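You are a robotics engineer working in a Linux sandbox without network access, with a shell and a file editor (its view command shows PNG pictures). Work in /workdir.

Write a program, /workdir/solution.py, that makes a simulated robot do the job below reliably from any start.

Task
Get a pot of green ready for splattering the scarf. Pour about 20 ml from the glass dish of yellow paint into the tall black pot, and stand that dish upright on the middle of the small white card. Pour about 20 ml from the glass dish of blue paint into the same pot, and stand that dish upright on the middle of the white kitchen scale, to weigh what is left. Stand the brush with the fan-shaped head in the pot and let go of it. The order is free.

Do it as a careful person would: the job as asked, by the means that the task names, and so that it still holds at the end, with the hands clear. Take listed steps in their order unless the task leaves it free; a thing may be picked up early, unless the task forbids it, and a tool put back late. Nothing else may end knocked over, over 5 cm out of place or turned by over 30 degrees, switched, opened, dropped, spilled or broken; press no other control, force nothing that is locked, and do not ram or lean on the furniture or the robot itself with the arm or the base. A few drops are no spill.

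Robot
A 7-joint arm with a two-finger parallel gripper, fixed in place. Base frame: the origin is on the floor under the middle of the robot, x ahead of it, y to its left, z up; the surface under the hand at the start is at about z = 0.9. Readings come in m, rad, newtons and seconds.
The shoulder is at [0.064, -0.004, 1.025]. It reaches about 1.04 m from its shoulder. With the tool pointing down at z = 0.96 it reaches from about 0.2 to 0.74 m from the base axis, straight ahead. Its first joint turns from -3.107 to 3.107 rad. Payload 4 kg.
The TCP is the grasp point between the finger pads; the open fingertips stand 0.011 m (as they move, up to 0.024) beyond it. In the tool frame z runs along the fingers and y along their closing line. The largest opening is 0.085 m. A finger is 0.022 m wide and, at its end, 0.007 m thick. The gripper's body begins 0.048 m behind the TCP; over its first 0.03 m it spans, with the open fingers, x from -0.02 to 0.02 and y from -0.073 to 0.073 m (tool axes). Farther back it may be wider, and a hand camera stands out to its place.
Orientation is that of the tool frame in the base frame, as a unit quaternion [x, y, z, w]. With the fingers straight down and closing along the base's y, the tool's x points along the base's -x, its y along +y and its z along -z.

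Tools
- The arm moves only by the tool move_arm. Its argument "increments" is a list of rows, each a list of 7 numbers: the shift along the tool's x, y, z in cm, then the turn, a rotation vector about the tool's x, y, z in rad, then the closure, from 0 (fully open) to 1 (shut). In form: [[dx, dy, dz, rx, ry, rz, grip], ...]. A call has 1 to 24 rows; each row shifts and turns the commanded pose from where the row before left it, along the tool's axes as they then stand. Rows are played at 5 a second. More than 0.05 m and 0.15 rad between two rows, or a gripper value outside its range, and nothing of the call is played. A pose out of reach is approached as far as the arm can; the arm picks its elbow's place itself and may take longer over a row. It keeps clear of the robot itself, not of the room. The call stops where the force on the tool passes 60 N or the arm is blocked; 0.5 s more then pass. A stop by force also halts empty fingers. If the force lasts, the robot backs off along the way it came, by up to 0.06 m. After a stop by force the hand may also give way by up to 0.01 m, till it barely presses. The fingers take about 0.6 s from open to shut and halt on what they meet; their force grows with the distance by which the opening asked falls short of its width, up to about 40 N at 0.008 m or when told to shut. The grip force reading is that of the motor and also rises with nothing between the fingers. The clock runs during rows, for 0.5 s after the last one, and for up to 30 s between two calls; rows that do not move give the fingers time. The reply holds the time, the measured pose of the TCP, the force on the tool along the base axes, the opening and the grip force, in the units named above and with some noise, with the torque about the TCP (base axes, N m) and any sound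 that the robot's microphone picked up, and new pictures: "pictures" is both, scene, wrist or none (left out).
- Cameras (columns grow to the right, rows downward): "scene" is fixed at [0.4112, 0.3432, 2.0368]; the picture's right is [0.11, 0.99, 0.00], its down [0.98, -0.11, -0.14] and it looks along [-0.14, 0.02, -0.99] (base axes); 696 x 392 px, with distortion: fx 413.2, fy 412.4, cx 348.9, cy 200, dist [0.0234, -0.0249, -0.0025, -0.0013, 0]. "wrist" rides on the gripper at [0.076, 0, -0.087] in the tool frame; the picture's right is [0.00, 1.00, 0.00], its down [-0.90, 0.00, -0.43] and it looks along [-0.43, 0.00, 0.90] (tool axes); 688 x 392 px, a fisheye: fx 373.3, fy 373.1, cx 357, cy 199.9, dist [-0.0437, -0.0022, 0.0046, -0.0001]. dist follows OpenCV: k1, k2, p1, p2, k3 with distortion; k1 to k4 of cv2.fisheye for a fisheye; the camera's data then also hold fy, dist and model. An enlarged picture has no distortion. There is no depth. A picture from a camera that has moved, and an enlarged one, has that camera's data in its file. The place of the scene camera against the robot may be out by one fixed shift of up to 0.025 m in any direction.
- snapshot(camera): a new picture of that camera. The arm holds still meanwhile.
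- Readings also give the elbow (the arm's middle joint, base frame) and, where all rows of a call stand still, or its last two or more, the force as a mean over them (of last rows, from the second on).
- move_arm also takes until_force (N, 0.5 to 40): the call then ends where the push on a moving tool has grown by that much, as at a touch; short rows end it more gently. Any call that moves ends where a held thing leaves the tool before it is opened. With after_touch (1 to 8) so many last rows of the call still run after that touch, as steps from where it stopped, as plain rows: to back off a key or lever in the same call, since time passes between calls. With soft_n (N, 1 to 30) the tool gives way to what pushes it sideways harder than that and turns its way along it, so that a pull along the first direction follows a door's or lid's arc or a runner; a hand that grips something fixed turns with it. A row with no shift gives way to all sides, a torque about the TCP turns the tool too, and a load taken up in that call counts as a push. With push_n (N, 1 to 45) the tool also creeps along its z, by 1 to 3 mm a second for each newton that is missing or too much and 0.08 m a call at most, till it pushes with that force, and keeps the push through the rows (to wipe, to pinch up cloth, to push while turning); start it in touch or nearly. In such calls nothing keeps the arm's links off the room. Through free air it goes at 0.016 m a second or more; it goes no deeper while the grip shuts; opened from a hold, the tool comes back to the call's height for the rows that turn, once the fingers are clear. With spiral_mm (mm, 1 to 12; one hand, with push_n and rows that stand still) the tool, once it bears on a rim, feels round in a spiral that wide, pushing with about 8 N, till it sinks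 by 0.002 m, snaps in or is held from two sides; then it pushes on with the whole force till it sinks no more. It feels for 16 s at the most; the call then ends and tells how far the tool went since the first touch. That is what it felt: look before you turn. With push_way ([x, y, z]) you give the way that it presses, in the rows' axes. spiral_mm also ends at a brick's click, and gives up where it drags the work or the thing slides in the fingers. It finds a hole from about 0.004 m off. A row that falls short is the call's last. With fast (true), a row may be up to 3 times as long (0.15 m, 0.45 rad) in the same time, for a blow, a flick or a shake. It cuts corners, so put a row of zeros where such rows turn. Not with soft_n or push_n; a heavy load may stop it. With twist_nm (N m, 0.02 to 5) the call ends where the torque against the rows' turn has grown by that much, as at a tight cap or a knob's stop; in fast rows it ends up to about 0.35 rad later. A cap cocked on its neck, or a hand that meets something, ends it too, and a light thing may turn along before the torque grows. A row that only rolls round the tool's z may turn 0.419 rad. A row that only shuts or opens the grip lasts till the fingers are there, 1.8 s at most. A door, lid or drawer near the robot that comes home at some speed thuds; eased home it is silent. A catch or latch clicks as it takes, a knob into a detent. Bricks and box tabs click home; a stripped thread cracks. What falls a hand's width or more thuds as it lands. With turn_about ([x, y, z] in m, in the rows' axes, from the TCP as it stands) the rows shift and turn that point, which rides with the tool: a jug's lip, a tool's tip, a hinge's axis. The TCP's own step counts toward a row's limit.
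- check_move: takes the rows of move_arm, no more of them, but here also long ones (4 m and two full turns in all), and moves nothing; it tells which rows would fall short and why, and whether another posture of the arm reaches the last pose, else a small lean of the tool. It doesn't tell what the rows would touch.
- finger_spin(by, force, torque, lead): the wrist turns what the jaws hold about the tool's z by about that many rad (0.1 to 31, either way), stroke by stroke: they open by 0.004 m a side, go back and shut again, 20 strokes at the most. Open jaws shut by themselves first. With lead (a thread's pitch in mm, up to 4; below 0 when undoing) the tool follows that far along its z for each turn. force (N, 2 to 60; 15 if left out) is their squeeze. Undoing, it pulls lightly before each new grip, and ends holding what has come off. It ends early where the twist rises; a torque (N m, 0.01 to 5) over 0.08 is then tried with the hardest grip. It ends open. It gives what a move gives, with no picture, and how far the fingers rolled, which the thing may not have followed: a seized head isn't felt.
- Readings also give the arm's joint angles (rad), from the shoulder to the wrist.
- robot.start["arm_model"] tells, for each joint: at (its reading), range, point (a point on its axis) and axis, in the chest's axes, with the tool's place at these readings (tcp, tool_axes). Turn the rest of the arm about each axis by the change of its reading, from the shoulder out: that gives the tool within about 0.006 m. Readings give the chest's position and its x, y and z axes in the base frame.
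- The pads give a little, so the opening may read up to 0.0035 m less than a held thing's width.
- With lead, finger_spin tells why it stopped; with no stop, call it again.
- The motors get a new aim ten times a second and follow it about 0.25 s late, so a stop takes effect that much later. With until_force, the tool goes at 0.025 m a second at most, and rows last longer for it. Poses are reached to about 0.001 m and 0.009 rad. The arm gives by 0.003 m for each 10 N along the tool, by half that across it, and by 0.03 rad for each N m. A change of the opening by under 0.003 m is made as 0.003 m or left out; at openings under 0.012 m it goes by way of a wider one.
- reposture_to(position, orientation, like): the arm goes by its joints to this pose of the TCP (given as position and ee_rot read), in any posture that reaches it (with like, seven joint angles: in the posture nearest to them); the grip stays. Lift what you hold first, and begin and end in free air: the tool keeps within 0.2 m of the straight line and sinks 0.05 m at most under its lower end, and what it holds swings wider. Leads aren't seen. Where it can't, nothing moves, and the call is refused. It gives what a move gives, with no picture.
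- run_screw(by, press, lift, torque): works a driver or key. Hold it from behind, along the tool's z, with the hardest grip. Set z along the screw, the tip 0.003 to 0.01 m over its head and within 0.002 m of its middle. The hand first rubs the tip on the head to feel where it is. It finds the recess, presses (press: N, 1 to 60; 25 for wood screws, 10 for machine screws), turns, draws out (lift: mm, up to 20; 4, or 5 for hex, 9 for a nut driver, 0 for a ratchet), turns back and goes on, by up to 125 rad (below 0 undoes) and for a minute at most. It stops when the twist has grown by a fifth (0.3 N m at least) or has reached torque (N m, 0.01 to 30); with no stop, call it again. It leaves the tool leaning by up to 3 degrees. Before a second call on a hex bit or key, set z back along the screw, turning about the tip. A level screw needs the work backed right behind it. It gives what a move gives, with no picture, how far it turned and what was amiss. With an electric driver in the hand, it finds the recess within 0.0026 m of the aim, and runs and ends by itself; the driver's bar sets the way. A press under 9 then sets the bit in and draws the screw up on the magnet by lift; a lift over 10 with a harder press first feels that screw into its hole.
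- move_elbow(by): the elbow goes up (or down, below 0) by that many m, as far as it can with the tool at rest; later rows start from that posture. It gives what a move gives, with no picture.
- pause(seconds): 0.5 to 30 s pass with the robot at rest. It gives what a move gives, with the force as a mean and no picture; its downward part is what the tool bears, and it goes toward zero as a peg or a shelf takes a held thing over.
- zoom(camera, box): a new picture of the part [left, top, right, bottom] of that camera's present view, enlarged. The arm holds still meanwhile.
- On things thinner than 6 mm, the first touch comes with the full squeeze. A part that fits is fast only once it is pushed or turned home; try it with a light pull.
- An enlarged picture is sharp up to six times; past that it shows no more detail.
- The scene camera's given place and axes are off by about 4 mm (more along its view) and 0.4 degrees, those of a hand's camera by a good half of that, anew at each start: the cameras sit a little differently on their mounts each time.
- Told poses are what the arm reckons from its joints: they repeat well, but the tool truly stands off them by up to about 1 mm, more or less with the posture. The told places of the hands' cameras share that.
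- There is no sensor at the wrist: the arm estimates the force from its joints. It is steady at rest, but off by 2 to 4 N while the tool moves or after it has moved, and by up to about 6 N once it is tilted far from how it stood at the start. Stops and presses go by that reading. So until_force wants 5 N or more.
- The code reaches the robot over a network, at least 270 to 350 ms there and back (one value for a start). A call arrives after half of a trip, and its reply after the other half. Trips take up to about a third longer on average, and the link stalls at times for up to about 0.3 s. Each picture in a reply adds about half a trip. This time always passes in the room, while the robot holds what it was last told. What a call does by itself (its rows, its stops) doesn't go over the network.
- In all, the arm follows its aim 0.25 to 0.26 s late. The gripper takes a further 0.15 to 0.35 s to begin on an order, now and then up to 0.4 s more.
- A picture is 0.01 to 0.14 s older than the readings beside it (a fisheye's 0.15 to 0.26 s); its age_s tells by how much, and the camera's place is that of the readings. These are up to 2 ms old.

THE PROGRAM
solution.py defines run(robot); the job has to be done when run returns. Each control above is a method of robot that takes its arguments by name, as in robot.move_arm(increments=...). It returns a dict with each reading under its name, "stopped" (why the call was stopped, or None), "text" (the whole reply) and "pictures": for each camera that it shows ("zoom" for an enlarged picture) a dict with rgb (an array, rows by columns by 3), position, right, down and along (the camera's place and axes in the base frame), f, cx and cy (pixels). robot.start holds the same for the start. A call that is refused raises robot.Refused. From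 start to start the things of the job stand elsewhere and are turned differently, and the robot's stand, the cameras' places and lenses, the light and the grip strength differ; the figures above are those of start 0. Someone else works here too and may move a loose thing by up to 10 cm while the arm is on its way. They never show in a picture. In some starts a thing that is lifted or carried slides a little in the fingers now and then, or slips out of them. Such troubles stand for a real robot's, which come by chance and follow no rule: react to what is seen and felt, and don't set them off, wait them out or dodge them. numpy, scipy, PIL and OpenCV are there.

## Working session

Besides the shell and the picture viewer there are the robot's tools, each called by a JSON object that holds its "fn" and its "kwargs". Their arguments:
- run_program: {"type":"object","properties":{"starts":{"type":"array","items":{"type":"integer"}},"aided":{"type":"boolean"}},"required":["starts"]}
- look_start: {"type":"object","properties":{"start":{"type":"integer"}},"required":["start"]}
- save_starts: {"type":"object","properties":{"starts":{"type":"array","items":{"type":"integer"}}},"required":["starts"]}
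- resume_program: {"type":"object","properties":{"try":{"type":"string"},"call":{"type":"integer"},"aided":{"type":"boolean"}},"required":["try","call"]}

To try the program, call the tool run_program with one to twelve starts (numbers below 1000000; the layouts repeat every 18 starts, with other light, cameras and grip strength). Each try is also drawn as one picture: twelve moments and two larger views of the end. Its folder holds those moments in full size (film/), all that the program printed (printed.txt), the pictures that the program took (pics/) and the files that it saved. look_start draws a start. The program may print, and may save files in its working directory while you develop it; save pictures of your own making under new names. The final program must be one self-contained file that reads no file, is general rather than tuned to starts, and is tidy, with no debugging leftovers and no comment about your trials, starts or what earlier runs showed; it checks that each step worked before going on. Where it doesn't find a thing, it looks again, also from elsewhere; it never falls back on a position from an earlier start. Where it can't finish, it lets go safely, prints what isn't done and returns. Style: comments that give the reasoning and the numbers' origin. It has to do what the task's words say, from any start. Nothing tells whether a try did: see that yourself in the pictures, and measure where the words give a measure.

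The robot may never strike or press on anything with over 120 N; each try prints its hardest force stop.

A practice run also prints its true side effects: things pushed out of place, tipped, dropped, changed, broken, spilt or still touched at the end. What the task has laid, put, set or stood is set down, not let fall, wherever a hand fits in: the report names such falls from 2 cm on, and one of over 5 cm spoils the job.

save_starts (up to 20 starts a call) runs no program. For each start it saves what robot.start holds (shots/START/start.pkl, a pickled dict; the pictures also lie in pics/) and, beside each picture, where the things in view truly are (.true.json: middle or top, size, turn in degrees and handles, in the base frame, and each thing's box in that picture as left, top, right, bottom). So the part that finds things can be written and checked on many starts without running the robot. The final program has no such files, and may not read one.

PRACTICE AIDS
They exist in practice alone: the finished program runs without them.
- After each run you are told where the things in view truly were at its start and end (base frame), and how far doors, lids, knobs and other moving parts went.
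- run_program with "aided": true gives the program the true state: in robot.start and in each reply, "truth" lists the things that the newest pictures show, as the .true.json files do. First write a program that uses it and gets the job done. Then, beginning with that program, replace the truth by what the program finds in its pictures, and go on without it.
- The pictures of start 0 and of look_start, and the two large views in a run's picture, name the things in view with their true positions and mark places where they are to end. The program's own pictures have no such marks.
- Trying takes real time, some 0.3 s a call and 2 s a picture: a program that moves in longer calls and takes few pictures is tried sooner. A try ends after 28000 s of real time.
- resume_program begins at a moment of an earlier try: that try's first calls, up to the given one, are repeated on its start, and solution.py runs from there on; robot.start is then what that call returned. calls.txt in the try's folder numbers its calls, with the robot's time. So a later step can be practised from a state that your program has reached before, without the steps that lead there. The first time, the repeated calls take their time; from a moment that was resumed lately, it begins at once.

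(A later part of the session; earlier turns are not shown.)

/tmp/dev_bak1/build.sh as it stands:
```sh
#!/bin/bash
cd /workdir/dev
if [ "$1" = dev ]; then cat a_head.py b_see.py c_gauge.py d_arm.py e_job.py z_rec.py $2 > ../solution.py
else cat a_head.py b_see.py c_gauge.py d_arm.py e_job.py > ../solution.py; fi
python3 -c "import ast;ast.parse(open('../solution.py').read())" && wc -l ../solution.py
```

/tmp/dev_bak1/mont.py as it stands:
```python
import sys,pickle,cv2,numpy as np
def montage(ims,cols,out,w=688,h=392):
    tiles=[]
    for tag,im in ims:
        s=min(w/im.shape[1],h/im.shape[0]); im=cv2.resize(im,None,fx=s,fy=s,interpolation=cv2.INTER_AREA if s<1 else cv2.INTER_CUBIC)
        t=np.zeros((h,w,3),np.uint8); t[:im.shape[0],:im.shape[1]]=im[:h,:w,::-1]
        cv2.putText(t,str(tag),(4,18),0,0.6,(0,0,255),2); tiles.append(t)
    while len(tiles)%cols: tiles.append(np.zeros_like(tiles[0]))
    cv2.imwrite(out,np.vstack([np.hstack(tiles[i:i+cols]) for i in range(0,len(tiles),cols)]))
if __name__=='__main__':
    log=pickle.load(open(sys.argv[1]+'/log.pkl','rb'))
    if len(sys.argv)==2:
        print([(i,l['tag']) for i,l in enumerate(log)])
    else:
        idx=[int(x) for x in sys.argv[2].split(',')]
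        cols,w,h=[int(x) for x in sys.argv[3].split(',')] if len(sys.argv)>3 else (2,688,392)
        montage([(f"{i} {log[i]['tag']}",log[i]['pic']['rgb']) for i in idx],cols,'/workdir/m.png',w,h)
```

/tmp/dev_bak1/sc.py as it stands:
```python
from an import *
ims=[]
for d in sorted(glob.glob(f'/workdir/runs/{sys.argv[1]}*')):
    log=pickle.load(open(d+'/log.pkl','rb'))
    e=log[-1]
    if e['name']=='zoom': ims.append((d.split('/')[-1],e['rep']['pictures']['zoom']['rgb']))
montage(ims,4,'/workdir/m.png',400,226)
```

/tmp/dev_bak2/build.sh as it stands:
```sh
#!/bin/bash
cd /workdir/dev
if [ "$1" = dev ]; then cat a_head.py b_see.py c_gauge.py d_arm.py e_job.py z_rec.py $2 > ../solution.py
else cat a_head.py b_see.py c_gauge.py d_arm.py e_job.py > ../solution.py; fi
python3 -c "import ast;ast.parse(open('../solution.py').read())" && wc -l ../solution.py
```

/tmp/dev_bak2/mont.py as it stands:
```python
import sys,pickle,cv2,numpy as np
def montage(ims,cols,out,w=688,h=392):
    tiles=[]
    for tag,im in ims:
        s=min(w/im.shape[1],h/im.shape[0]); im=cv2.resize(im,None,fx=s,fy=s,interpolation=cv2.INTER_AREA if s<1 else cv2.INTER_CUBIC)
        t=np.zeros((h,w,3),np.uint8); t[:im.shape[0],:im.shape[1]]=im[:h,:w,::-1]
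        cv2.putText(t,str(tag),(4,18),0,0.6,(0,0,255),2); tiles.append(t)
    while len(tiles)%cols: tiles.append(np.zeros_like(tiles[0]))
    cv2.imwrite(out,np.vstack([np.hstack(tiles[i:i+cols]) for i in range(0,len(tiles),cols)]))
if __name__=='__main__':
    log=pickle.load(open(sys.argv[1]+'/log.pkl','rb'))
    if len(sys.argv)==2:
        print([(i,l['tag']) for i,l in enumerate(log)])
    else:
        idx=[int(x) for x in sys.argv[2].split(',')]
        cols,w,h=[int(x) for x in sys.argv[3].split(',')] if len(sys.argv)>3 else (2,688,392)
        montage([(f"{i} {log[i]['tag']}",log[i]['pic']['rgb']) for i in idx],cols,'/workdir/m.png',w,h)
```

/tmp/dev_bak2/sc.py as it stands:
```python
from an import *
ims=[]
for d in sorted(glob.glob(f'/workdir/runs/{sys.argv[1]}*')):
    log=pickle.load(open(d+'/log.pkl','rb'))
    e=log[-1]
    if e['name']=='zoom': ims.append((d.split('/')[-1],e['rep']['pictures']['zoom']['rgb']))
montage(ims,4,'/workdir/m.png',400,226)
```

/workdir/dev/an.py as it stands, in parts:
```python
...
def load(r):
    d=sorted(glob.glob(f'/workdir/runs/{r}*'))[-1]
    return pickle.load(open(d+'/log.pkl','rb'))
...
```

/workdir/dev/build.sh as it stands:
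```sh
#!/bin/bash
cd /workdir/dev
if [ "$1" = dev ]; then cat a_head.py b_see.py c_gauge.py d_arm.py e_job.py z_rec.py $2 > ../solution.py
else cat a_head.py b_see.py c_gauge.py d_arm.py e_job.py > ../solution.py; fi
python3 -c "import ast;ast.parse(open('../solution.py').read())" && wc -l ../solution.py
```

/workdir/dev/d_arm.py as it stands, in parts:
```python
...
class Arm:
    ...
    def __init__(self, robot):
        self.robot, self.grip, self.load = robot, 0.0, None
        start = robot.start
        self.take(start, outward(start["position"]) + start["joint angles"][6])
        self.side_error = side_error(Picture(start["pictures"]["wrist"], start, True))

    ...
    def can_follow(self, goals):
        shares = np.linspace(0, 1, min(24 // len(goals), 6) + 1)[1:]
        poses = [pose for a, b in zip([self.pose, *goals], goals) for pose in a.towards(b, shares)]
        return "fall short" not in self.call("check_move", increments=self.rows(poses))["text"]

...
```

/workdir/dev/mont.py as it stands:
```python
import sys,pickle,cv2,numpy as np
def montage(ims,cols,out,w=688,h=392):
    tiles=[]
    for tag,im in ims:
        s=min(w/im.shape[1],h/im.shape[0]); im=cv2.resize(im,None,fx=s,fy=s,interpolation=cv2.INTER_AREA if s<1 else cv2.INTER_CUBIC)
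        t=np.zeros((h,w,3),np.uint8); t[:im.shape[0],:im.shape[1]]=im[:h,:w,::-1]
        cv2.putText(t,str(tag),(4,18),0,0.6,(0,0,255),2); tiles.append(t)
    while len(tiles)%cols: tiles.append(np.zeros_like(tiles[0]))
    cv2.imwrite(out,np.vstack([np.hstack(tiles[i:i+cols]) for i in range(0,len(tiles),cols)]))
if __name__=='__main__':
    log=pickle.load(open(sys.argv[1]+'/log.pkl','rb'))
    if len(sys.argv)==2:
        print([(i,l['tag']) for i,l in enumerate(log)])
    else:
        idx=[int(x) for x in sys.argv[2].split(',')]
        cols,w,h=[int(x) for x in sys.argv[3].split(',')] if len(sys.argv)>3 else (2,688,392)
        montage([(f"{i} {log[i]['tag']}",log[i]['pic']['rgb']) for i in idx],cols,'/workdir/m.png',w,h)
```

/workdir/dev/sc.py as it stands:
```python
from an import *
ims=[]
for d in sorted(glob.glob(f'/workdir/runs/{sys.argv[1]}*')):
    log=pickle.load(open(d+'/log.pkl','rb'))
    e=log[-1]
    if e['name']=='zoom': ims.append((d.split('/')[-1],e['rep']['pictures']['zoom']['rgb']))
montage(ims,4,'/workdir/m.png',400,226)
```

```bash
cd /workdir/dev; python3 an.py 012_start10 calls 88 145; python3 an.py 012_start15 calls 88 112;  python3 an.py 012_start17 calls 88 112; python3 sc.py 012
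```

```text
 88 check_mov pick_brush>roomiest>can_follow
 89 move_arm  t191.9 [0.3107 0.2283 1.1001] y -36 l 12.3 op0.0851 g 0.1 Fz 1.2 pick_brush>move
 90 snapshot  pick_brush>confirm>picture
 91 move_arm  t196.3 [0.2576 0.2681 1.0906] y -36 l 11.8 op0.0343 g 0.2 Fz 0.3 pick_brush>move
 92 move_arm  t199.5 [0.258  0.2681 0.9869] y -36 l 12.0 op0.0343 g 0.1 Fz 0.7 pick_brush>move
 93 move_arm  t201.3 [0.2579 0.2677 0.94  ] y -36 l 11.9 op0.0343 g 0.1 Fz 0.6 pick_brush>move
 94 snapshot  pick_brush>picture
 95 move_arm  t205.2 [0.2581 0.268  0.9249] y -36 l 12.1 op0.0343 g 0.0 Fz 1.3 pick_brush>feel STOP stopped in row 13: the force on the tool
 96 move_arm  t206.9 [0.2579 0.2684 0.9249] y -36 l 12.0 op0.0343 g 0.1 Fz 1.9 pick_brush>feel STOP stopped in row 4: the force on the tool 
 97 move_arm  t208.3 [0.2581 0.2678 0.9264] y -36 l 12.1 op0.0343 g 0.0 Fz-0.2 pick_brush>move
 98 move_arm  t210.2 [0.2581 0.2678 0.9265] y -36 l 12.0 op0.0055 g29.6 Fz-0.3 pick_brush>grasp>fingers F[0.313, 0.228, 0.904]/1
 99 move_arm  t211.8 [0.2578 0.2684 0.933 ] y -36 l 11.9 op0.0055 g30.5 Fz-0.9 pick_brush>move F[0.313, 0.229, 0.911]/1
100 move_arm  t213.2 [0.2578 0.2683 0.9329] y -36 l 12.0 op0.0055 g29.0 Fz-0.8 pick_brush>move F[0.313, 0.229, 0.91]/1
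101 move_arm  t214.6 [0.2578 0.2683 0.9329] y -36 l 12.0 op0.0055 g29.2 Fz-0.9 pick_brush>move
102 move_arm  t215.6 [0.2578 0.2683 0.9329] y -36 l 12.0 op0.0055 g29.5 Fz-0.9 move
103 move_arm  t216.7 [0.2578 0.2683 0.9329] y -36 l 12.0 op0.0055 g29.7 Fz-0.9 move
104 move_arm  t217.7 [0.2578 0.2683 0.9329] y -36 l 12.0 op0.0055 g29.9 Fz-0.8 move
105 move_arm  t218.7 [0.2578 0.2683 0.9329] y -36 l 12.0 op0.0055 g29.8 Fz-0.9 move
106 move_arm  t219.7 [0.2578 0.2683 0.9329] y -36 l 12.0 op0.0055 g29.0 Fz-0.8 move
107 move_arm  t220.7 [0.2578 0.2683 0.9329] y -36 l 12.0 op0.0055 g29.3 Fz-0.8 move
108 move_arm  t221.7 [0.2578 0.2683 0.9329] y -36 l 12.0 op0.0055 g29.9 Fz-0.9 move
109 move_arm  t222.7 [0.2578 0.2683 0.9329] y -36 l 12.0 op0.0055 g30.0 Fz-0.9 move
110 move_arm  t223.7 [0.2578 0.2683 0.9329] y -36 l 12.0 op0.0055 g29.4 Fz-0.7 move
111 move_arm  t224.8 [0.2578 0.2683 0.9329] y -36 l 12.0 op0.0055 g29.8 Fz-0.9 move
112 move_arm  t225.8 [0.2578 0.2683 0.9329] y -36 l 12.0 op0.0055 g29.4 Fz-0.8 move
113 move_arm  t226.8 [0.2578 0.2683 0.9329] y -36 l 12.0 op0.0055 g30.0 Fz-0.8 move
114 move_arm  t227.8 [0.2578 0.2683 0.9329] y -36 l 12.0 op0.0055 g29.9 Fz-0.9 move
115 move_arm  t228.8 [0.2578 0.2683 0.9329] y -36 l 12.0 op0.0055 g29.9 Fz-0.8 move
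116 move_arm  t229.8 [0.2578 0.2683 0.9329] y -36 l 12.0 op0.0055 g29.5 Fz-0.8 move
117 move_arm  t230.9 [0.2578 0.2683 0.9329] y -36 l 12.0 op0.0055 g29.5 Fz-0.8 move
118 move_arm  t231.9 [0.2578 0.2683 0.9329] y -36 l 12.0 op0.0055 g29.5 Fz-0.9 move
119 move_arm  t232.9 [0.2578 0.2683 0.9329] y -36 l 12.0 op0.0055 g29.4 Fz-0.8 move
120 move_arm  t233.9 [0.2578 0.2683 0.9329] y -36 l 12.0 op0.0055 g29.8 Fz-0.9 move
121 move_arm  t234.9 [0.2578 0.2683 0.9329] y -36 l 12.0 op0.0055 g29.6 Fz-0.8 move
122 move_arm  t236.0 [0.2578 0.2683 0.9329] y -36 l 12.0 op0.0055 g29.2 Fz-0.9 move
123 move_arm  t237.0 [0.2578 0.2683 0.9329] y -36 l 12.0 op0.0055 g29.9 Fz-0.8 move
124 move_arm  t238.0 [0.2578 0.2683 0.9329] y -36 l 12.0 op0.0055 g29.2 Fz-0.7 move
125 move_arm  t239.0 [0.2578 0.2683 0.9329] y -36 l 12.0 op0.0055 g29.7 Fz-0.7 move
126 move_arm  t240.0 [0.2578 0.2683 0.9329] y -36 l 12.0 op0.0055 g29.9 Fz-0.8 move
127 move_arm  t241.1 [0.2578 0.2683 0.9329] y -36 l 12.0 op0.0055 g30.3 Fz-0.7 move
128 move_arm  t242.3 [0.2578 0.2683 0.9329] y -36 l 12.0 op0.0055 g29.6 Fz-0.8 move
129 move_arm  t243.3 [0.2578 0.2683 0.9329] y -36 l 12.0 op0.0055 g29.5 Fz-0.9 move
130 move_arm  t244.3 [0.2578 0.2683 0.9329] y -36 l 12.0 op0.0055 g29.3 Fz-0.8 move
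131 move_arm  t245.3 [0.2578 0.2683 0.9329] y -36 l 12.0 op0.0055 g29.7 Fz-0.9 move
132 move_arm  t246.3 [0.2578 0.2683 0.9329] y -36 l 12.0 op0.0055 g29.8 Fz-0.8 move
133 move_arm  t247.3 [0.2578 0.2683 0.9329] y -36 l 12.0 op0.0055 g29.9 Fz-0.9 move
134 move_arm  t248.4 [0.2578 0.2683 0.9329] y -36 l 12.0 op0.0055 g30.2 Fz-0.8 move
135 move_arm  t249.4 [0.2578 0.2683 0.9329] y -36 l 12.0 op0.0055 g29.4 Fz-0.9 move
136 move_arm  t250.4 [0.2578 0.2683 0.9329] y -36 l 12.0 op0.0055 g29.6 Fz-0.8 move
137 move_arm  t251.4 [0.2578 0.2683 0.9329] y -36 l 12.0 op0.0055 g29.6 Fz-0.9 move
138 snapshot  
139 zoom      
 88 snapshot  pick_brush>confirm>picture
 89 move_arm  t196.3 [0.3184 0.2916 1.0912] y -21 l 12.1 op0.0346 g 0.0 Fz-1.2 pick_brush>move
 90 move_arm  t198.9 [0.3179 0.2904 0.94  ] y -21 l 11.9 op0.0346 g 0.1 Fz 0.1 pick_brush>move F[0.454, 0.25, 0.904]/1
 91 snapshot  pick_brush>picture
 92 move_arm  t202.3 [0.3181 0.2911 1.0904] y -21 l 11.9 op0.0346 g 0.2 Fz-3.3 move
 93 move_arm  t204.4 [0.3191 0.2901 1.09  ] y -21 l 11.5 op0.0853 g 0.0 Fz-2.6 fingers
 94 move_arm  t208.1 [0.2908 0.1942 1.1699] y  41 l 20.1 op0.0853 g 0.1 Fz-1.6 pick_brush>locate>move
 95 snapshot  pick_brush>locate>picture
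 96 move_arm  t211.2 [0.3587 0.1899 1.1705] y  33 l 19.9 op0.0853 g 0.0 Fz 0.7 pick_brush>locate>move
 97 snapshot  pick_brush>locate>picture
 98 check_mov pick_brush>roomiest>can_follow
 99 move_arm  t216.7 [0.4533 0.2534 1.0998] y -21 l 12.2 op0.0853 g 0.0 Fz-0.2 pick_brush>move
100 snapshot  pick_brush>confirm>picture
101 move_arm  t220.3 [0.3924 0.274  1.0899] y -21 l 11.9 op0.0335 g 0.0 Fz 0.2 pick_brush>move
102 move_arm  t222.8 [0.3917 0.2736 0.9402] y -21 l 12.1 op0.0335 g 0.0 Fz 0.4 pick_brush>move
103 snapshot  pick_brush>picture
104 move_arm  t226.8 [0.3918 0.2752 0.9248] y -21 l 12.2 op0.0335 g 0.0 Fz 1.5 pick_brush>feel STOP stopped in row 14: the force on the tool
105 move_arm  t228.6 [0.3922 0.2748 0.9245] y -21 l 11.8 op0.0335 g 0.1 Fz 1.3 pick_brush>feel STOP stopped in row 5: the force on the tool 
106 move_arm  t230.1 [0.392  0.2751 0.9268] y -21 l 11.9 op0.0335 g 0.1 Fz-0.2 pick_brush>move
107 move_arm  t232.2 [0.392  0.2752 0.9267] y -21 l 11.9 op0.0058 g25.0 Fz-0.2 pick_brush>grasp>fingers F[0.454, 0.251, 0.904]/1
108 move_arm  t237.5 [0.3928 0.2747 1.0899] y -21 l 11.8 op0.0058 g24.9 Fz-3.0 pick_brush>move F[0.454, 0.25, 1.067]/1
109 move_arm  t241.0 [0.4136 0.2887 1.1702] y  40 l 20.1 op0.0058 g24.3 Fz-2.1 locate>move F[0.466, 0.332, 1.157]/8
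110 snapshot  locate>picture
111 check_mov <genexpr>>can_follow
112 move_arm  t245.5 [0.3285 0.3963 1.1252] y -21 l 16.3 op0.0058 g25.2 Fz-0.4 move F[0.392, 0.372, 1.107]/4
 88 move_arm  t197.1 [0.2665 0.3143 1.0999] y -74 l 12.1 op0.0850 g 0.1 Fz 0.2 pick_brush>move
 89 snapshot  pick_brush>confirm>picture
 90 move_arm  t200.5 [0.2527 0.3723 1.0903] y -74 l 12.0 op0.0343 g 0.0 Fz-0.1 pick_brush>move
 91 move_arm  t203.0 [0.2522 0.3722 0.9404] y -74 l 12.1 op0.0343 g 0.1 Fz-1.0 pick_brush>move F[0.323, 0.275, 0.904]/1
 92 snapshot  pick_brush>picture
 93 move_arm  t206.4 [0.2527 0.3717 1.0904] y -74 l 12.1 op0.0343 g 0.2 Fz-1.7 move
 94 move_arm  t208.6 [0.2527 0.3717 1.0906] y -74 l 12.0 op0.0846 g 0.0 Fz-1.6 fingers
 95 move_arm  t212.3 [0.2347 0.2913 1.13  ] y  -9 l 15.8 op0.0846 g 0.0 Fz-1.0 pick_brush>locate>move
 96 move_arm  t215.9 [0.2066 0.2149 1.17  ] y  57 l 20.3 op0.0846 g 0.0 Fz-1.1 pick_brush>locate>move
 97 snapshot  pick_brush>locate>picture
 98 move_arm  t219.0 [0.2439 0.1973 1.1698] y  47 l 19.6 op0.0846 g 0.1 Fz-0.8 pick_brush>locate>move
 99 snapshot  pick_brush>locate>picture
100 check_mov pick_brush>roomiest>can_follow
101 move_arm  t224.6 [0.2832 0.2396 1.1348] y -14 l 16.1 op0.0846 g 0.0 Fz-1.9 pick_brush>move
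102 move_arm  t228.1 [0.3215 0.282  1.1003] y -74 l 12.0 op0.0846 g 0.1 Fz 0.3 pick_brush>move
103 snapshot  pick_brush>confirm>picture
104 move_arm  t231.6 [0.3113 0.3296 1.0908] y -75 l-12.1 op0.0339 g 0.1 Fz-1.5 pick_brush>move
105 move_arm  t234.1 [0.3111 0.3304 0.9394] y -74 l-12.1 op0.0339 g 0.1 Fz-1.6 pick_brush>move
106 snapshot  pick_brush>picture
107 move_arm  t238.0 [0.3105 0.3301 0.9249] y -74 l-11.8 op0.0339 g 0.0 Fz-0.5 pick_brush>feel STOP stopped in row 13: the force on the tool
108 move_arm  t239.9 [0.3107 0.3302 0.9249] y -74 l-11.8 op0.0339 g 0.1 Fz-0.3 pick_brush>feel STOP stopped in row 5: the force on the tool 
109 move_arm  t241.4 [0.3106 0.3299 0.9271] y -74 l-11.8 op0.0339 g 0.1 Fz-1.6 pick_brush>move
110 move_arm  t243.3 [0.3107 0.33   0.9266] y -75 l-11.9 op0.0059 g26.1 Fz-2.3 pick_brush>grasp>fingers F[0.326, 0.275, 0.904]/0
111 move_arm  t248.6 [0.3109 0.3301 1.09  ] y -74 l-11.9 op0.0059 g26.9 Fz-3.2 pick_brush>move F[0.326, 0.275, 1.067]/0
112 move_arm  t252.3 [0.3252 0.3373 1.1305] y -11 l  3.9 op0.0059 g26.4 Fz-1.0 locate>move F[0.385, 0.325, 1.124]/15
```

View /workdir/m.png

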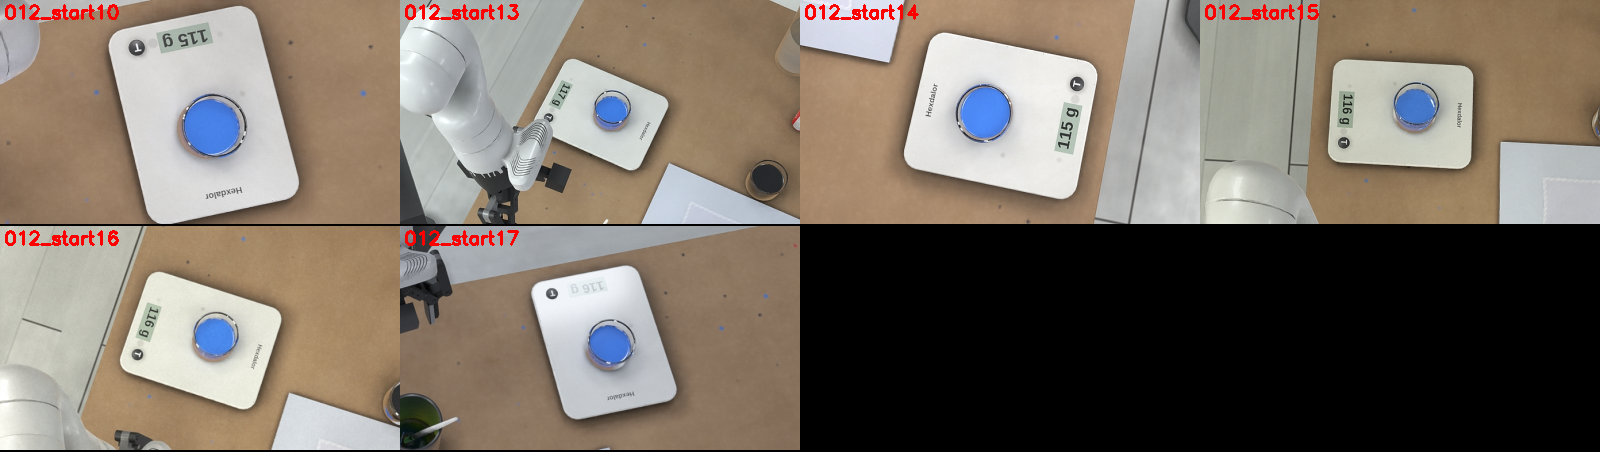

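```bash
cd /workdir/dev; python3 - <<'E'
from an import *
log=load('012_start10')
for i in list(range(84,104)):
    r=log[i]['rep']
    print(i,log[i]['name'],r.get('joint angles'),r.get('elbow'))
    if i in (88,92,93,99,100,102): print('   ',r['text'][:700].replace('\n',' | '))
print(log[0]['rep']['arm_model'])
print(np.round(log[99]['kw']['increments'],3))
E
```

```text
84 move_arm [-0.922, 0.632, -2.674, 1.84, 0.541, 1.627, -0.805] [0.195, -0.207, 1.3658]
85 snapshot None None
86 move_arm [-0.986, 0.642, -2.651, 1.829, 0.567, 1.665, -0.852] [0.1829, -0.218, 1.364]
87 snapshot None None
88 check_move None None
    every row is in reach
89 move_arm [-1.333, -0.115, -2.093, 1.639, 0.112, 1.405, -1.401] [0.0329, 0.0489, 1.4421]
90 snapshot None None
91 move_arm [-1.532, -0.094, -2.527, 1.651, 0.152, 1.428, -1.642] [0.041, 0.043, 1.4429]
92 move_arm [-1.778, -0.162, -2.786, 1.915, 0.173, 1.093, -1.716] [0.0569, 0.0731, 1.44]
    clock: 199.5 | position: [0.258, 0.2681, 0.9869] | ee_rot: [0.946, -0.306, 0.1, 0.031] | ft_force: [0.0, 0.0, 0.7] | moment: [-0.04, -0.06, -0.13] | opening: 0.0343 | gripper_force: 0.1 | joint angles: [-1.778, -0.162, -2.786, 1.915, 0.173, 1.093, -1.716] | elbow: [0.0569, 0.0731, 1.44] | out of reach, approached as far as the arm can: row 6 (row 6: the arm would meet the robot's body; short by 0.024 m and 0.0 rad) | joints allow a turn about the tool's z of: [0.0, -4.712] | chest position: [0.0002, 0.0, 1.0248] | chest axes: [[1.0, 0.0, 0.0], [0.0, 1.0, 0.0], [0.0, 0.0, 1.0]]
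93 move_arm [-1.962, -0.218, -2.99, 2.012, 0.218, 0.942, -1.789] [0.0782, 0.0919, 1.435]
    clock: 201.3 | position: [0.2579, 0.2677, 0.94] | ee_rot: [0.946, -0.307, 0.099, 0.032] | ft_force: [0.5, 1.3, 0.6] | moment: [-0.22, 0.09, -0.03] | opening: 0.0343 | gripper_force: 0.1 | joint angles: [-1.962, -0.218, -2.99, 2.012, 0.218, 0.942, -1.789] | elbow: [0.0782, 0.0919, 1.435] | joints allow a turn about the tool's z of: [0.0, -4.712] | chest position: [0.0002, 0.0, 1.0248] | chest axes: [[1.0, 0.0, 0.0], [0.0, 1.0, 0.0], [0.0, 0.0, 1.0]]
94 snapshot None None
95 move_arm [-1.836, -0.253, -2.836, 2.035, 0.173, 0.887, -1.745] [0.071, 0.1079, 1.4321]
96 move_arm [-1.777, -0.26, -2.763, 2.032, 0.148, 0.885, -1.717] [0.065, 0.112, 1.4312]
97 move_arm [-1.712, -0.265, -2.683, 2.028, 0.12, 0.888, -1.686] [0.0589, 0.1141, 1.4298]
98 move_arm [-1.712, -0.265, -2.683, 2.028, 0.12, 0.888, -1.686] [0.0589, 0.1141, 1.4298]
99 move_arm [-1.623, -0.267, -2.576, 2.012, 0.087, 0.909, -1.648] [0.049, 0.1151, 1.43]
    clock: 211.8 | position: [0.2578, 0.2684, 0.933] | ee_rot: [0.946, -0.306, 0.099, 0.032] | ft_force: [-0.4, 0.9, -0.9] | moment: [-0.08, -0.12, -0.16] | opening: 0.0055 | gripper_force: 30.5 | joint angles: [-1.623, -0.267, -2.576, 2.012, 0.087, 0.909, -1.648] | elbow: [0.049, 0.1151, 1.43] | out of reach, approached as far as the arm can: row 4 (row 4: the arm would meet the robot's body; short by 0.006 m and 0.0 rad) | joints allow a turn about the tool's z of: [0.0, 0.0] | chest position: [0.0002, 0.0, 1.0248] | chest axes: [[1.0, 0.0, 0.0], [0.0, 1.0, 0.0], [0.0, 0.0, 1.0]]
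100 move_arm [-1.623, -0.267, -2.576, 2.012, 0.087, 0.909, -1.648] [0.049, 0.1151, 1.43]
    clock: 213.2 | position: [0.2578, 0.2683, 0.9329] | ee_rot: [0.946, -0.306, 0.099, 0.033] | ft_force: [-0.6, 0.9, -0.8] | moment: [-0.09, -0.14, -0.16] | opening: 0.0055 | gripper_force: 29.0 | joint angles: [-1.623, -0.267, -2.576, 2.012, 0.087, 0.909, -1.648] | elbow: [0.049, 0.1151, 1.43] | out of reach, approached as far as the arm can: row 3 (row 3: the arm would meet the robot's body; short by 0.004 m and 0.0 rad) | joints allow a turn about the tool's z of: [0.0, 0.0] | chest position: [0.0002, 0.0, 1.0248] | chest axes: [[1.0, 0.0, 0.0], [0.0, 1.0, 0.0], [0.0, 0.0, 1.0]]
101 move_arm [-1.623, -0.267, -2.576, 2.012, 0.087, 0.909, -1.648] [0.049, 0.1151, 1.43]
102 move_arm [-1.623, -0.267, -2.576, 2.012, 0.087, 0.909, -1.648] [0.049, 0.1151, 1.43]
    clock: 215.6 | position: [0.2578, 0.2683, 0.9329] | ee_rot: [0.946, -0.306, 0.099, 0.033] | ft_force: [-0.5, 1.0, -0.9] | moment: [-0.1, -0.13, -0.17] | opening: 0.0055 | gripper_force: 29.5 | joint angles: [-1.623, -0.267, -2.576, 2.012, 0.087, 0.909, -1.648] | elbow: [0.049, 0.1151, 1.43] | out of reach, approached as far as the arm can: row 1 (row 1: the arm would meet the robot's body; short by 0.004 m and 0.0 rad) | joints allow a turn about the tool's z of: [0.0, 0.0] | chest position: [0.0002, 0.0, 1.0248] | chest axes: [[1.0, 0.0, 0.0], [0.0, 1.0, 0.0], [0.0, 0.0, 1.0]]
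103 move_arm [-1.623, -0.267, -2.576, 2.012, 0.087, 0.909, -1.648] [0.049, 0.1151, 1.43]
{'at': [0.46164, 0.28763, -0.17994, 0.90687, 0.0562, 1.9511, 2.52602], 'range': [[-3.05433, 3.05433], [-2.19911, 2.19911], [-3.05433, 3.05433], [0.03491, 2.53073], [-3.05433, 3.05433], [-2.04204, 2.04204], [-3.05433, 3.05433]], 'point': [[0.06, 0.0, -0.1284], [0.0624, -0.0048, 0.0], [0.1187, 0.0161, 0.2017], [0.1683, 0.0478, 0.4038], [0.3227, 0.1644, 0.4815], [0.403, 0.2212, 0.5208], [0.403, 0.2212, 0.3533]], 'axis': [[0.0, 0.0, 1.0], [-0.4454, 0.8953, 0.0], [-0.2539, -0.1263, -0.9589], [-0.5919, 0.8044, 0.0508], [-0.759, -0.5351, -0.3711], [-0.5757, 0.8176, -0.0014], [-0.0006, 0.0012, 1.0]], 'slides': [False, False, False, False, False, False, False], 'tcp': [0.4031, 0.221, 0.2113], 'tool_axes': [[-1.0, 0.002, -0.0006], [0.002, 1.0, -0.0012], [0.0006, -0.0012, -1.0]]}
[[ 1.700e-02  0.000e+00 -8.100e-02  0.000e+00  0.000e+00  0.000e+00
   1.000e+00]
 [ 5.100e-02  0.000e+00 -2.430e-01  0.000e+00  0.000e+00  0.000e+00
   1.000e+00]
 [ 8.400e-02  0.000e+00 -3.990e-01  0.000e+00  0.000e+00  0.000e+00
   1.000e+00]
 [ 1.150e-01 -0.000e+00 -5.470e-01  0.000e+00  0.000e+00  0.000e+00
   1.000e+00]
 [ 1.440e-01 -0.000e+00 -6.840e-01  0.000e+00  0.000e+00  0.000e+00
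   1.000e+00]
 [ 1.700e-01 -0.000e+00 -8.070e-01  0.000e+00  0.000e+00  0.000e+00
   1.000e+00]
 [ 1.920e-01 -0.000e+00 -9.140e-01  0.000e+00  0.000e+00  0.000e+00
   1.000e+00]
 [ 2.110e-01 -0.000e+00 -1.002e+00  0.000e+00  0.000e+00  0.000e+00
   1.000e+00]
 [ 2.250e-01 -1.000e-03 -1.069e+00  0.000e+00  0.000e+00  0.000e+00
   1.000e+00]
 [ 2.350e-01 -1.000e-03 -1.115e+00  0.000e+00  0.000e+00  0.000e+00
   1.000e+00]
 [ 2.400e-01 -1.000e-03 -1.138e+00  0.000e+00  0.000e+00  0.000e+00
   1.000e+00]
 [ 2.400e-01 -1.000e-03 -1.138e+00  0.000e+00  0.000e+00  0.000e+00
   1.000e+00]
 [ 2.350e-01 -1.000e-03 -1.115e+00  0.000e+00  0.000e+00  0.000e+00
   1.000e+00]
 [ 2.250e-01 -1.000e-03 -1.069e+00  0.000e+00  0.000e+00  0.000e+00
   1.000e+00]
 [ 2.110e-01 -1.000e-03 -1.002e+00  0.000e+00  0.000e+00  0.000e+00
   1.000e+00]
 [ 1.920e-01 -1.000e-03 -9.140e-01  0.000e+00  0.000e+00  0.000e+00
   1.000e+00]
 [ 1.700e-01 -1.000e-03 -8.070e-01  0.000e+00  0.000e+00  0.000e+00
   1.000e+00]
 [ 1.440e-01 -1.000e-03 -6.840e-01  0.000e+00  0.000e+00  0.000e+00
   1.000e+00]
 [ 1.150e-01 -1.000e-03 -5.470e-01  0.000e+00  0.000e+00  0.000e+00
   1.000e+00]
 [ 8.400e-02 -1.000e-03 -3.990e-01  0.000e+00  0.000e+00  0.000e+00
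   1.000e+00]
 [ 5.100e-02 -0.000e+00 -2.430e-01  0.000e+00  0.000e+00  0.000e+00
   1.000e+00]
 [ 1.700e-02 -0.000e+00 -8.100e-02  0.000e+00  0.000e+00  0.000e+00
   1.000e+00]]
```

```bash
cd /workdir/dev; python3 - <<'E'
from an import *
log=load('012_start10')
for i,e in enumerate(log[:100]):
    r=e['rep']
    if r.get('joint angles') is not None:
        R=Rotation.from_quat(r['ee_rot']).as_matrix()
        t=r['text']; k=t.find('out of reach'); 
        print(i,e['name'][:6],np.round(r['joint angles'],2),np.round(r['position'],2),'y%4.0f'%np.degrees(np.arctan2(R[0,1],-R[1,1])),'>'.join(x.split(':')[0] for x in e['at'].split('>')[2:]), t[k+40:k+130].split('\n')[0] if k>0 else '')
E
```

```text
0 start [ 0.46  0.29 -0.18  0.91  0.06  1.95  2.52] [0.4  0.22 1.24] y 180  
1 repost [ 0.4  -0.1  -0.11  1.62 -0.02  1.28  0.03] [0.38 0.19 1.17] y  31  
2 move_a [ 0.4  -0.1  -0.11  1.62 -0.02  1.28  0.03] [0.38 0.19 1.17] y  31 locate>move 
5 move_a [ 0.49  0.18 -0.18  1.58  0.2   1.08 -0.52] [0.47 0.25 1.09] y  12 move 
6 move_a [ 0.49  0.3  -0.18  1.86  0.32  0.7  -0.67] [0.47 0.25 0.96] y  11 move 
8 move_a [ 0.51  0.3  -0.17  1.86  0.34  0.69 -0.7 ] [0.47 0.25 0.96] y  11 move 
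9 move_a [ 0.52  0.35 -0.15  1.91  0.36  0.6  -0.73] [0.47 0.25 0.93] y  11 feel 
11 move_a [ 0.51  0.35 -0.16  1.91  0.36  0.6  -0.72] [0.47 0.25 0.93] y  12 grasp>fingers 
12 move_a [ 0.46  0.19 -0.21  1.57  0.22  1.08 -0.54] [0.47 0.25 1.09] y  11 move 
14 move_a [ 0.48 -0.14 -0.28  1.64 -0.06  1.28  0.08] [0.3  0.27 1.17] y  48 locate>move 
17 move_a [ 0.42  0.41 -0.21  1.34 -0.26  1.5   1.84] [0.38 0.32 1.07] y 139 move 
20 move_a [ 0.42  0.41 -0.21  1.34 -0.26  1.49  1.84] [0.38 0.32 1.07] y 139 move 
21 move_a [ 0.66  0.35 -0.18  1.32  0.06  1.48  1.58] [0.38 0.32 1.08] y 139 move 
22 move_a [ 0.92  0.37 -0.16  1.32  0.39  1.54  1.32] [0.38 0.32 1.09] y 138 move 
23 pause [ 0.92  0.37 -0.16  1.32  0.39  1.54  1.32] [0.38 0.32 1.09] y 139 wait 
24 move_a [ 0.4   0.4  -0.23  1.34 -0.25  1.48  1.83] [0.38 0.32 1.07] y 139 move 
25 pause [ 0.4   0.4  -0.23  1.34 -0.25  1.48  1.83] [0.38 0.32 1.07] y 139 wait 
27 move_a [ 0.24  0.06 -0.02  1.62 -0.31  1.31  1.12] [0.41 0.19 1.12] y  76 middle_of>locate>move 
28 move_a [ 0.17 -0.19 -0.03  1.69 -0.02  1.29  0.03] [0.39 0.08 1.17] y  13 middle_of>locate>move 
32 move_a [ 0.18  0.09 -0.05  1.69  0.01  1.   -0.  ] [0.5  0.1  1.09] y  13 set_down>move 
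33 move_a [ 0.18  0.22 -0.05  1.98  0.03  0.58 -0.02] [0.5  0.1  0.96] y  13 set_down>move 
35 move_a [ 0.17  0.25 -0.06  2.02  0.02  0.51 -0.01] [0.5  0.1  0.94] y  13 set_down>feel 
36 move_a [ 0.18  0.26 -0.05  2.05  0.03  0.46 -0.02] [0.5  0.1  0.93] y  13 set_down>feel 
37 move_a [ 0.18  0.26 -0.05  2.05  0.03  0.47 -0.03] [0.5  0.1  0.93] y  13 set_down>feel 
38 move_a [ 0.18  0.26 -0.05  2.05  0.03  0.46 -0.03] [0.5  0.1  0.93] y  13 set_down>fingers 
40 move_a [ 0.17  0.09 -0.06  1.69  0.    1.    0.  ] [0.5  0.1  1.09] y  13 move 
41 move_a [ 0.15 -0.19 -0.06  1.69 -0.01  1.3   0.02] [0.39 0.08 1.17] y  13 locate>move 
44 move_a [ 0.56 -0.21 -0.5   1.67 -0.17  1.31  0.2 ] [0.17 0.32 1.17] y  71 locate>move 
47 move_a [ 0.65  0.14 -0.61  1.66  0.01  1.03  0.18] [0.21 0.43 1.09] y  82 move 
48 move_a [ 0.72  0.27 -0.57  1.95  0.14  0.62  0.08] [0.21 0.43 0.96] y  82 move 
50 move_a [ 0.72  0.27 -0.57  1.95  0.14  0.62  0.08] [0.21 0.43 0.96] y  82 move 
51 move_a [ 0.76  0.32 -0.53  2.02  0.2   0.51  0.03] [0.21 0.43 0.93] y  82 feel 
53 move_a [ 0.76  0.32 -0.52  2.02  0.2   0.5   0.02] [0.21 0.43 0.93] y  81 grasp>fingers 
54 move_a [ 0.65  0.14 -0.61  1.66  0.02  1.03  0.18] [0.21 0.43 1.09] y  81 move 
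56 move_a [ 0.38 -0.15 -0.37  1.64 -0.09  1.29  0.11] [0.3  0.27 1.17] y  49 locate>move 
59 move_a [ 0.36  0.42 -0.31  1.34 -0.22  1.48  1.81] [0.38 0.32 1.07] y 139 move 
62 move_a [ 0.36  0.42 -0.31  1.33 -0.22  1.48  1.8 ] [0.38 0.32 1.07] y 139 move 
63 move_a [ 0.82  0.37 -0.25  1.31  0.37  1.54  1.35] [0.38 0.32 1.09] y 139 move 
64 pause [ 0.82  0.37 -0.25  1.31  0.37  1.54  1.35] [0.38 0.32 1.09] y 139 wait 
65 move_a [ 0.38  0.41 -0.28  1.34 -0.23  1.48  1.82] [0.38 0.32 1.07] y 139 move 
66 pause [ 0.38  0.41 -0.28  1.34 -0.23  1.48  1.82] [0.38 0.32 1.07] y 139 wait 
68 move_a [ 0.26  0.1  -1.37  1.49  0.13  1.28 -0.09] [0.08 0.42 1.17] y  88 middle_of>locate>move 
72 move_a [ 0.85  0.47 -1.05  1.41  0.54  1.15 -0.4 ] [0.09 0.54 1.09] y  87 set_down>move 
73 move_a [ 0.89  0.55 -0.95  1.67  0.68  0.85 -0.55] [0.09 0.54 0.98] y  87 set_down>move 
75 move_a [ 0.9   0.58 -0.93  1.7   0.74  0.8  -0.6 ] [0.09 0.54 0.96] y  87 set_down>feel 
76 move_a [ 0.92  0.59 -0.92  1.72  0.74  0.79 -0.61] [0.09 0.54 0.95] y  87 set_down>feel 
77 move_a [ 0.92  0.59 -0.91  1.71  0.74  0.79 -0.61] [0.09 0.54 0.95] y  87 set_down>feel 
78 move_a [ 0.92  0.59 -0.91  1.71  0.74  0.79 -0.61] [0.09 0.54 0.95] y  87 set_down>fingers 
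80 move_a [ 0.85  0.48 -1.07  1.41  0.56  1.16 -0.41] [0.09 0.54 1.09] y  87 move 
81 move_a [ 0.24  0.11 -1.41  1.5   0.15  1.28 -0.1 ] [0.08 0.42 1.17] y  89 locate>move 
84 move_a [-0.92  0.63 -2.67  1.84  0.54  1.63 -0.8 ] [0.2  0.17 1.17] y  51 locate>move 
86 move_a [-0.99  0.64 -2.65  1.83  0.57  1.66 -0.85] [0.23 0.15 1.17] y  43 locate>move 
89 move_a [-1.33 -0.12 -2.09  1.64  0.11  1.4  -1.4 ] [0.31 0.23 1.1 ] y -36 move 
91 move_a [-1.53 -0.09 -2.53  1.65  0.15  1.43 -1.64] [0.26 0.27 1.09] y -36 move 
92 move_a [-1.78 -0.16 -2.79  1.92  0.17  1.09 -1.72] [0.26 0.27 0.99] y -36 move rm can: row 6 (row 6: the arm would meet the robot's body; short by 0.024 m and 0.0 rad)
93 move_a [-1.96 -0.22 -2.99  2.01  0.22  0.94 -1.79] [0.26 0.27 0.94] y -36 move 
95 move_a [-1.84 -0.25 -2.84  2.04  0.17  0.89 -1.74] [0.26 0.27 0.92] y -36 feel 
96 move_a [-1.78 -0.26 -2.76  2.03  0.15  0.88 -1.72] [0.26 0.27 0.92] y -36 feel 
97 move_a [-1.71 -0.26 -2.68  2.03  0.12  0.89 -1.69] [0.26 0.27 0.93] y -36 move 
98 move_a [-1.71 -0.26 -2.68  2.03  0.12  0.89 -1.69] [0.26 0.27 0.93] y -36 grasp>fingers 
99 move_a [-1.62 -0.27 -2.58  2.01  0.09  0.91 -1.65] [0.26 0.27 0.93] y -36 move rm can: row 4 (row 4: the arm would meet the robot's body; short by 0.006 m and 0.0 rad)
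```

```bash
cd /workdir/dev; python3 - <<'E'
from an import *
import os
for d in sorted(glob.glob('/workdir/runs/0*')):
    if not os.path.exists(d+'/log.pkl') or int(os.path.basename(d)[:3])<8: continue
    log=pickle.load(open(d+'/log.pkl','rb'))
    J=np.array([e['rep']['joint angles'] for e in log if e['rep'].get('joint angles') is not None])
    short=[(i,e['at'].split('>')[-2].split(':')[0],e['rep']['text'].split('as the arm can: ')[1].split('\n')[0][:110]) for i,e in enumerate(log) if e['name']=='move_arm' and 'as the arm can' in e['rep']['text']]
    print(os.path.basename(d),'j1',J[:,0].min(),J[:,0].max(),'j3',J[:,2].min(),J[:,2].max(),'j7',J[:,6].min(),J[:,6].max(),len(short))
    for s in short[:4]: print('     ',s)
E
```

```text
008_start2 j1 -0.464 1.225 j3 -0.798 0.216 j7 -2.344 2.414 0
008_start4 j1 -0.838 0.559 j3 -0.768 0.511 j7 -2.857 2.157 0
008_start5 j1 -0.281 1.967 j3 -0.508 1.281 j7 -2.41 2.621 0
008_start6 j1 -0.433 1.676 j3 -0.197 1.262 j7 -2.304 2.532 0
008_start7 j1 -0.225 1.347 j3 -0.471 0.291 j7 -2.416 2.169 0
008_start8 j1 -0.026 1.349 j3 -0.836 0.124 j7 -2.37 2.128 0
009_start10 j1 -1.972 0.997 j3 -3.0 0.009 j7 -2.606 2.525 1
      (170, 'pick_brush', "row 5 (row 5: the arm would meet the robot's body; short by 0.019 m and 0.0 rad)")
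009_start11 j1 -0.045 1.354 j3 -0.684 0.333 j7 -2.29 2.644 0
009_start12 j1 -1.089 2.129 j3 -0.447 2.491 j7 -2.978 3.067 0
009_start9 j1 0.119 1.93 j3 -0.55 1.295 j7 -2.262 2.663 0
010_start10 j1 0.38 0.848 j3 -0.272 -0.201 j7 1.356 1.826 0
011_start10 j1 0.216 0.927 j3 -1.415 -0.201 j7 -0.599 1.826 0
012_start10 j1 -1.962 0.916 j3 -2.99 -0.024 j7 -1.789 2.525 40
      (92, 'pick_brush', "row 6 (row 6: the arm would meet the robot's body; short by 0.024 m and 0.0 rad)")
      (99, 'pick_brush', "row 4 (row 4: the arm would meet the robot's body; short by 0.006 m and 0.0 rad)")
      (100, 'pick_brush', "row 3 (row 3: the arm would meet the robot's body; short by 0.004 m and 0.0 rad)")
      (101, 'pick_brush', "row 3 (row 3: the arm would meet the robot's body; short by 0.004 m and 0.0 rad)")
012_start13 j1 0.108 1.676 j3 -0.576 0.714 j7 -2.164 2.768 0
012_start14 j1 0.18 1.943 j3 -0.564 1.314 j7 -2.199 2.773 0
012_start15 j1 -0.185 1.065 j3 -0.637 0.058 j7 -2.349 2.344 0
012_start16 j1 -0.534 1.115 j3 -1.276 0.068 j7 -2.58 2.405 0
012_start17 j1 -0.667 1.23 j3 -1.454 0.309 j7 -2.779 2.079 0
```

```bash
cd /workdir/dev; cat z_x3.py; sed -n '66,70p;98,103p' /workdir/runs/012_start10/calls.txt; cat > z_x4.py <<'E'

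def run(robot):
    def show(tag, r):
        print(tag, r['clock'], np.round(r['joint angles'], 2), r['position'], r['elbow'], r['opening'], '|', [l for l in r['text'].split('\n') if 'elbow' in l[1:] or 'short' in l or 'allow' in l])
    show('start', robot.start if 'joint angles' in robot.start else robot.pause(seconds=0.5))
    up = [[0, 0, -1.0, 0, 0, 0, 1.0]] * 12
    print(robot.check_move(increments=up)['text'])
    for by in (0.05, 0.05, -0.02, -0.03, 0.1):
        try:
            show('elbow %s' % by, robot.move_elbow(by=by))
        except robot.Refused as e:
            print('refused', e)
        print(robot.check_move(increments=up)['text'])
E
./build.sh dev z_x4.py
```

```text
def EXP(job, arm, P):
    arm.move(P(36.7), spin=0.22)
    arm.wait(5.0)
    arm.picture("wrist", DISH_BOX)
    arm.move(P(0), spin=0.26); arm.wait(1.0)
    job.gauge("blue")
    arm.move(P(0).moved(0.03 * UP))
    job.gauge("blue")
    job.places = {"scale": Place([0.078, 0.53, SCALE_TOP], np.radians(45))}
    job.stand_dish("blue", "scale")
    job.locate("scale")
66 149.9 s pause
67 150.3 s zoom
68 156.4 s move_arm
69 156.7 s snapshot
70 157.7 s zoom
98 210.2 s move_arm
99 211.8 s move_arm
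100 213.2 s move_arm
101 214.6 s move_arm
102 215.6 s move_arm
103 216.7 s move_arm
1154 ../solution.py
```

{"fn": "resume_program", "kwargs": {"try": "012_start10", "call": 101, "aided": true}}

```text
start 10: the program ran to its end; ended at 222 s after 11 calls; force stops 0; side effects: fan brush is still touched; picture: runs/013_start10/film.png
truly, at the start (base frame, m): yellow paint dish middle [0.472, 0.249, 0.918], turned -154.0 degrees; brush pot middle [0.36, 0.338, 0.962], turned 142.0 degrees; blank gift card middle [0.501, 0.103, 0.9], turned -151.0 degrees; blue paint dish middle [0.206, 0.429, 0.918], turned -121.0 degrees; kitchen scale pan top [0.09, 0.543, 0.918], turned -45.0 degrees; fan brush middle [0.313, 0.227, 0.904], turned -36.0 degrees
truly, at the end (base frame, m): yellow paint dish middle [0.5, 0.103, 0.919], turned -152.0 degrees; brush pot middle [0.36, 0.338, 0.962], turned 142.0 degrees; blank gift card middle [0.501, 0.103, 0.9], turned -151.0 degrees; blue paint dish middle [0.091, 0.542, 0.936], turned -109.0 degrees; kitchen scale pan top [0.09, 0.543, 0.918], turned -45.0 degrees; fan brush middle [0.313, 0.229, 0.91], turned -36.0 degrees; kitchen scale tare button middle [0.056, 0.431, 0.919], slid to -0.0 (shut 0.0, open 0.002); kitchen scale middle [0.078, 0.53, 0.909], turned -45.0 degrees
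truly, parts that move: kitchen scale tare button slides from 0 (shut) to 2 (open) mm: -0 at the start, -0 to -0 on the way, -0 at the end
start 214.6 [-1.62 -0.27 -2.58  2.01  0.09  0.91 -1.65] [0.2579, 0.2684, 0.9331] [0.0492, 0.115, 1.4301] 0.0055 | ["out of reach, approached as far as the arm can: row 3 (row 3: the arm would meet the robot's body; short by 0.004 m and 0.0 rad)", "joints allow a turn about the tool's z of: [0.0, 0.0]"]
would fall short: row 1, 2, 3, 4, 5, 6, 7, 8, 9, 10, 11, 12 (row 1: the arm would meet the robot's body; short by 0.01 m and 0.0 rad; another posture of the arm reaches the last pose)
elbow 0.05 216.0 [-1.62 -0.27 -2.58  2.01  0.09  0.91 -1.65] [0.2579, 0.2684, 0.9331] [0.0492, 0.115, 1.4301] 0.0055 | []
would fall short: row 1, 2, 3, 4, 5, 6, 7, 8, 9, 10, 11, 12 (row 1: the arm would meet the robot's body; short by 0.01 m and 0.0 rad; another posture of the arm reaches the last pose)
elbow 0.05 217.5 [-1.62 -0.27 -2.58  2.01  0.09  0.91 -1.65] [0.2579, 0.2684, 0.9331] [0.0492, 0.115, 1.4301] 0.0055 | []
would fall short: row 1, 2, 3, 4, 5, 6, 7, 8, 9, 10, 11, 12 (row 1: the arm would meet the robot's body; short by 0.01 m and 0.0 rad; another posture of the arm reaches the last pose)
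elbow -0.02 218.9 [-1.62 -0.27 -2.58  2.01  0.09  0.91 -1.65] [0.2579, 0.2684, 0.9331] [0.0492, 0.115, 1.4301] 0.0055 | []
would fall short: row 1, 2, 3, 4, 5, 6, 7, 8, 9, 10, 11, 12 (row 1: the arm would meet the robot's body; short by 0.01 m and 0.0 rad; another posture of the arm reaches the last pose)
elbow -0.03 220.3 [-1.62 -0.27 -2.58  2.01  0.09  0.91 -1.65] [0.2579, 0.2684, 0.9331] [0.0492, 0.115, 1.4301] 0.0055 | []
would fall short: row 1, 2, 3, 4, 5, 6, 7, 8, 9, 10, 11, 12 (row 1: the arm would meet the robot's body; short by 0.01 m and 0.0 rad; another posture of the arm reaches the last pose)
elbow 0.1 221.7 [-1.62 -0.27 -2.58  2.01  0.09  0.91 -1.65] [0.2579, 0.2684, 0.9331] [0.0492, 0.115, 1.4301] 0.0055 | []
would fall short: row 1, 2, 3, 4, 5, 6, 7, 8, 9, 10, 11, 12 (row 1: the arm would meet the robot's body; short by 0.01 m and 0.0 rad; another posture of the arm reaches the last pose)
```

{"fn": "resume_program", "kwargs": {"try": "012_start10", "call": 68, "aided": true}}

```text
start 10: the program ran to its end; ended at 166 s after 11 calls; force stops 0; side effects: blue dish is still touched; picture: runs/014_start10/film.png
truly, at the start (base frame, m): yellow paint dish middle [0.472, 0.249, 0.918], turned -154.0 degrees; brush pot middle [0.36, 0.338, 0.962], turned 142.0 degrees; blank gift card middle [0.501, 0.103, 0.9], turned -151.0 degrees; blue paint dish middle [0.206, 0.429, 0.918], turned -121.0 degrees; kitchen scale pan top [0.09, 0.543, 0.918], turned -45.0 degrees; fan brush middle [0.313, 0.227, 0.904], turned -36.0 degrees
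truly, at the end (base frame, m): yellow paint dish middle [0.5, 0.103, 0.919], turned -152.0 degrees; brush pot middle [0.36, 0.338, 0.962], turned 142.0 degrees; blank gift card middle [0.501, 0.103, 0.9], turned -151.0 degrees; blue paint dish middle [0.076, 0.42, 1.159], turned -107.0 degrees; kitchen scale pan top [0.09, 0.543, 0.918], turned -45.0 degrees; fan brush middle [0.313, 0.227, 0.904], turned -36.0 degrees; kitchen scale middle [0.078, 0.53, 0.909], turned -45.0 degrees
truly, parts that move: kitchen scale tare button slides from 0 (shut) to 2 (open) mm: -0 at the start, -0 to -0 on the way, -0 at the end
start 156.4 [ 0.26  0.1  -1.37  1.49  0.13  1.28 -0.09] [0.0777, 0.418, 1.1711] [0.0992, 0.0, 1.4441] 0.0664 | ["joints allow a turn about the tool's z of: [0.0, -4.014]"]
every row is in reach
elbow 0.05 157.8 [ 0.26  0.1  -1.37  1.49  0.13  1.28 -0.09] [0.0773, 0.4179, 1.1709] [0.0992, 0.0, 1.4441] 0.0664 | []
every row is in reach
elbow 0.05 159.2 [ 0.26  0.1  -1.37  1.49  0.13  1.28 -0.09] [0.0773, 0.4179, 1.1708] [0.0992, 0.0, 1.4441] 0.0664 | []
every row is in reach
elbow -0.02 161.3 [ 0.25  0.3  -1.66  1.49  0.42  1.34 -0.35] [0.0772, 0.4181, 1.1708] [0.1782, 0.018, 1.4288] 0.0664 | []
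every row is in reach
elbow -0.03 163.3 [ 0.36  0.48 -1.83  1.5   0.66  1.46 -0.57] [0.0772, 0.4181, 1.1706] [0.2411, 0.0528, 1.4009] 0.0664 | []
every row is in reach
elbow 0.1 165.4 [ 0.23  0.23 -1.58  1.49  0.31  1.31 -0.26] [0.0773, 0.418, 1.1708] [0.149, 0.008, 1.4361] 0.0664 | []
every row is in reach
```

```bash
cd /workdir/dev; ls /workdir/runs | tail -8; diff -rq /tmp/dev_bak2 /workdir/dev; head -5 /workdir/runs/012_start10/calls.txt; python3 - <<'E'
from an import *
log=load('012_start10')
print(log[1]['kw']); print(log[1]['rep']['text'])
E
```

```text
012_start10
012_start13
012_start14
012_start15
012_start16
012_start17
013_start10
014_start10
Only in /workdir/dev: z_x4.py
1 13.2 s reposture_to
2 14.6 s move_arm
3 14.9 s snapshot
4 15.6 s check_move
5 17.4 s move_arm
{'position': [0.38354145668223805, 0.19010833459154275, 1.17], 'orientation': [0.9495623031817911, 0.26110867999560344, 0.16743345391462122, -0.046040505180397505], 'like': [0.5366913917501714, 0.4, 0.0, 1.2, 0.0, 1.2, 0.0]}
clock: 13.2
position: [0.3838, 0.1903, 1.1703]
ee_rot: [0.95, 0.26, 0.168, -0.046]
ft_force: [0.1, 2.2, 0.0]
moment: [-0.14, 0.02, -0.21]
opening: 0.0851
gripper_force: 0.0
joint angles: [0.398, -0.103, -0.11, 1.618, -0.021, 1.278, 0.026]
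elbow: [0.0212, -0.022, 1.4431]
chest position: [0.0002, 0.0, 1.0248]
chest axes: [[1.0, 0.0, 0.0], [0.0, 1.0, 0.0], [0.0, 0.0, 1.0]]
```

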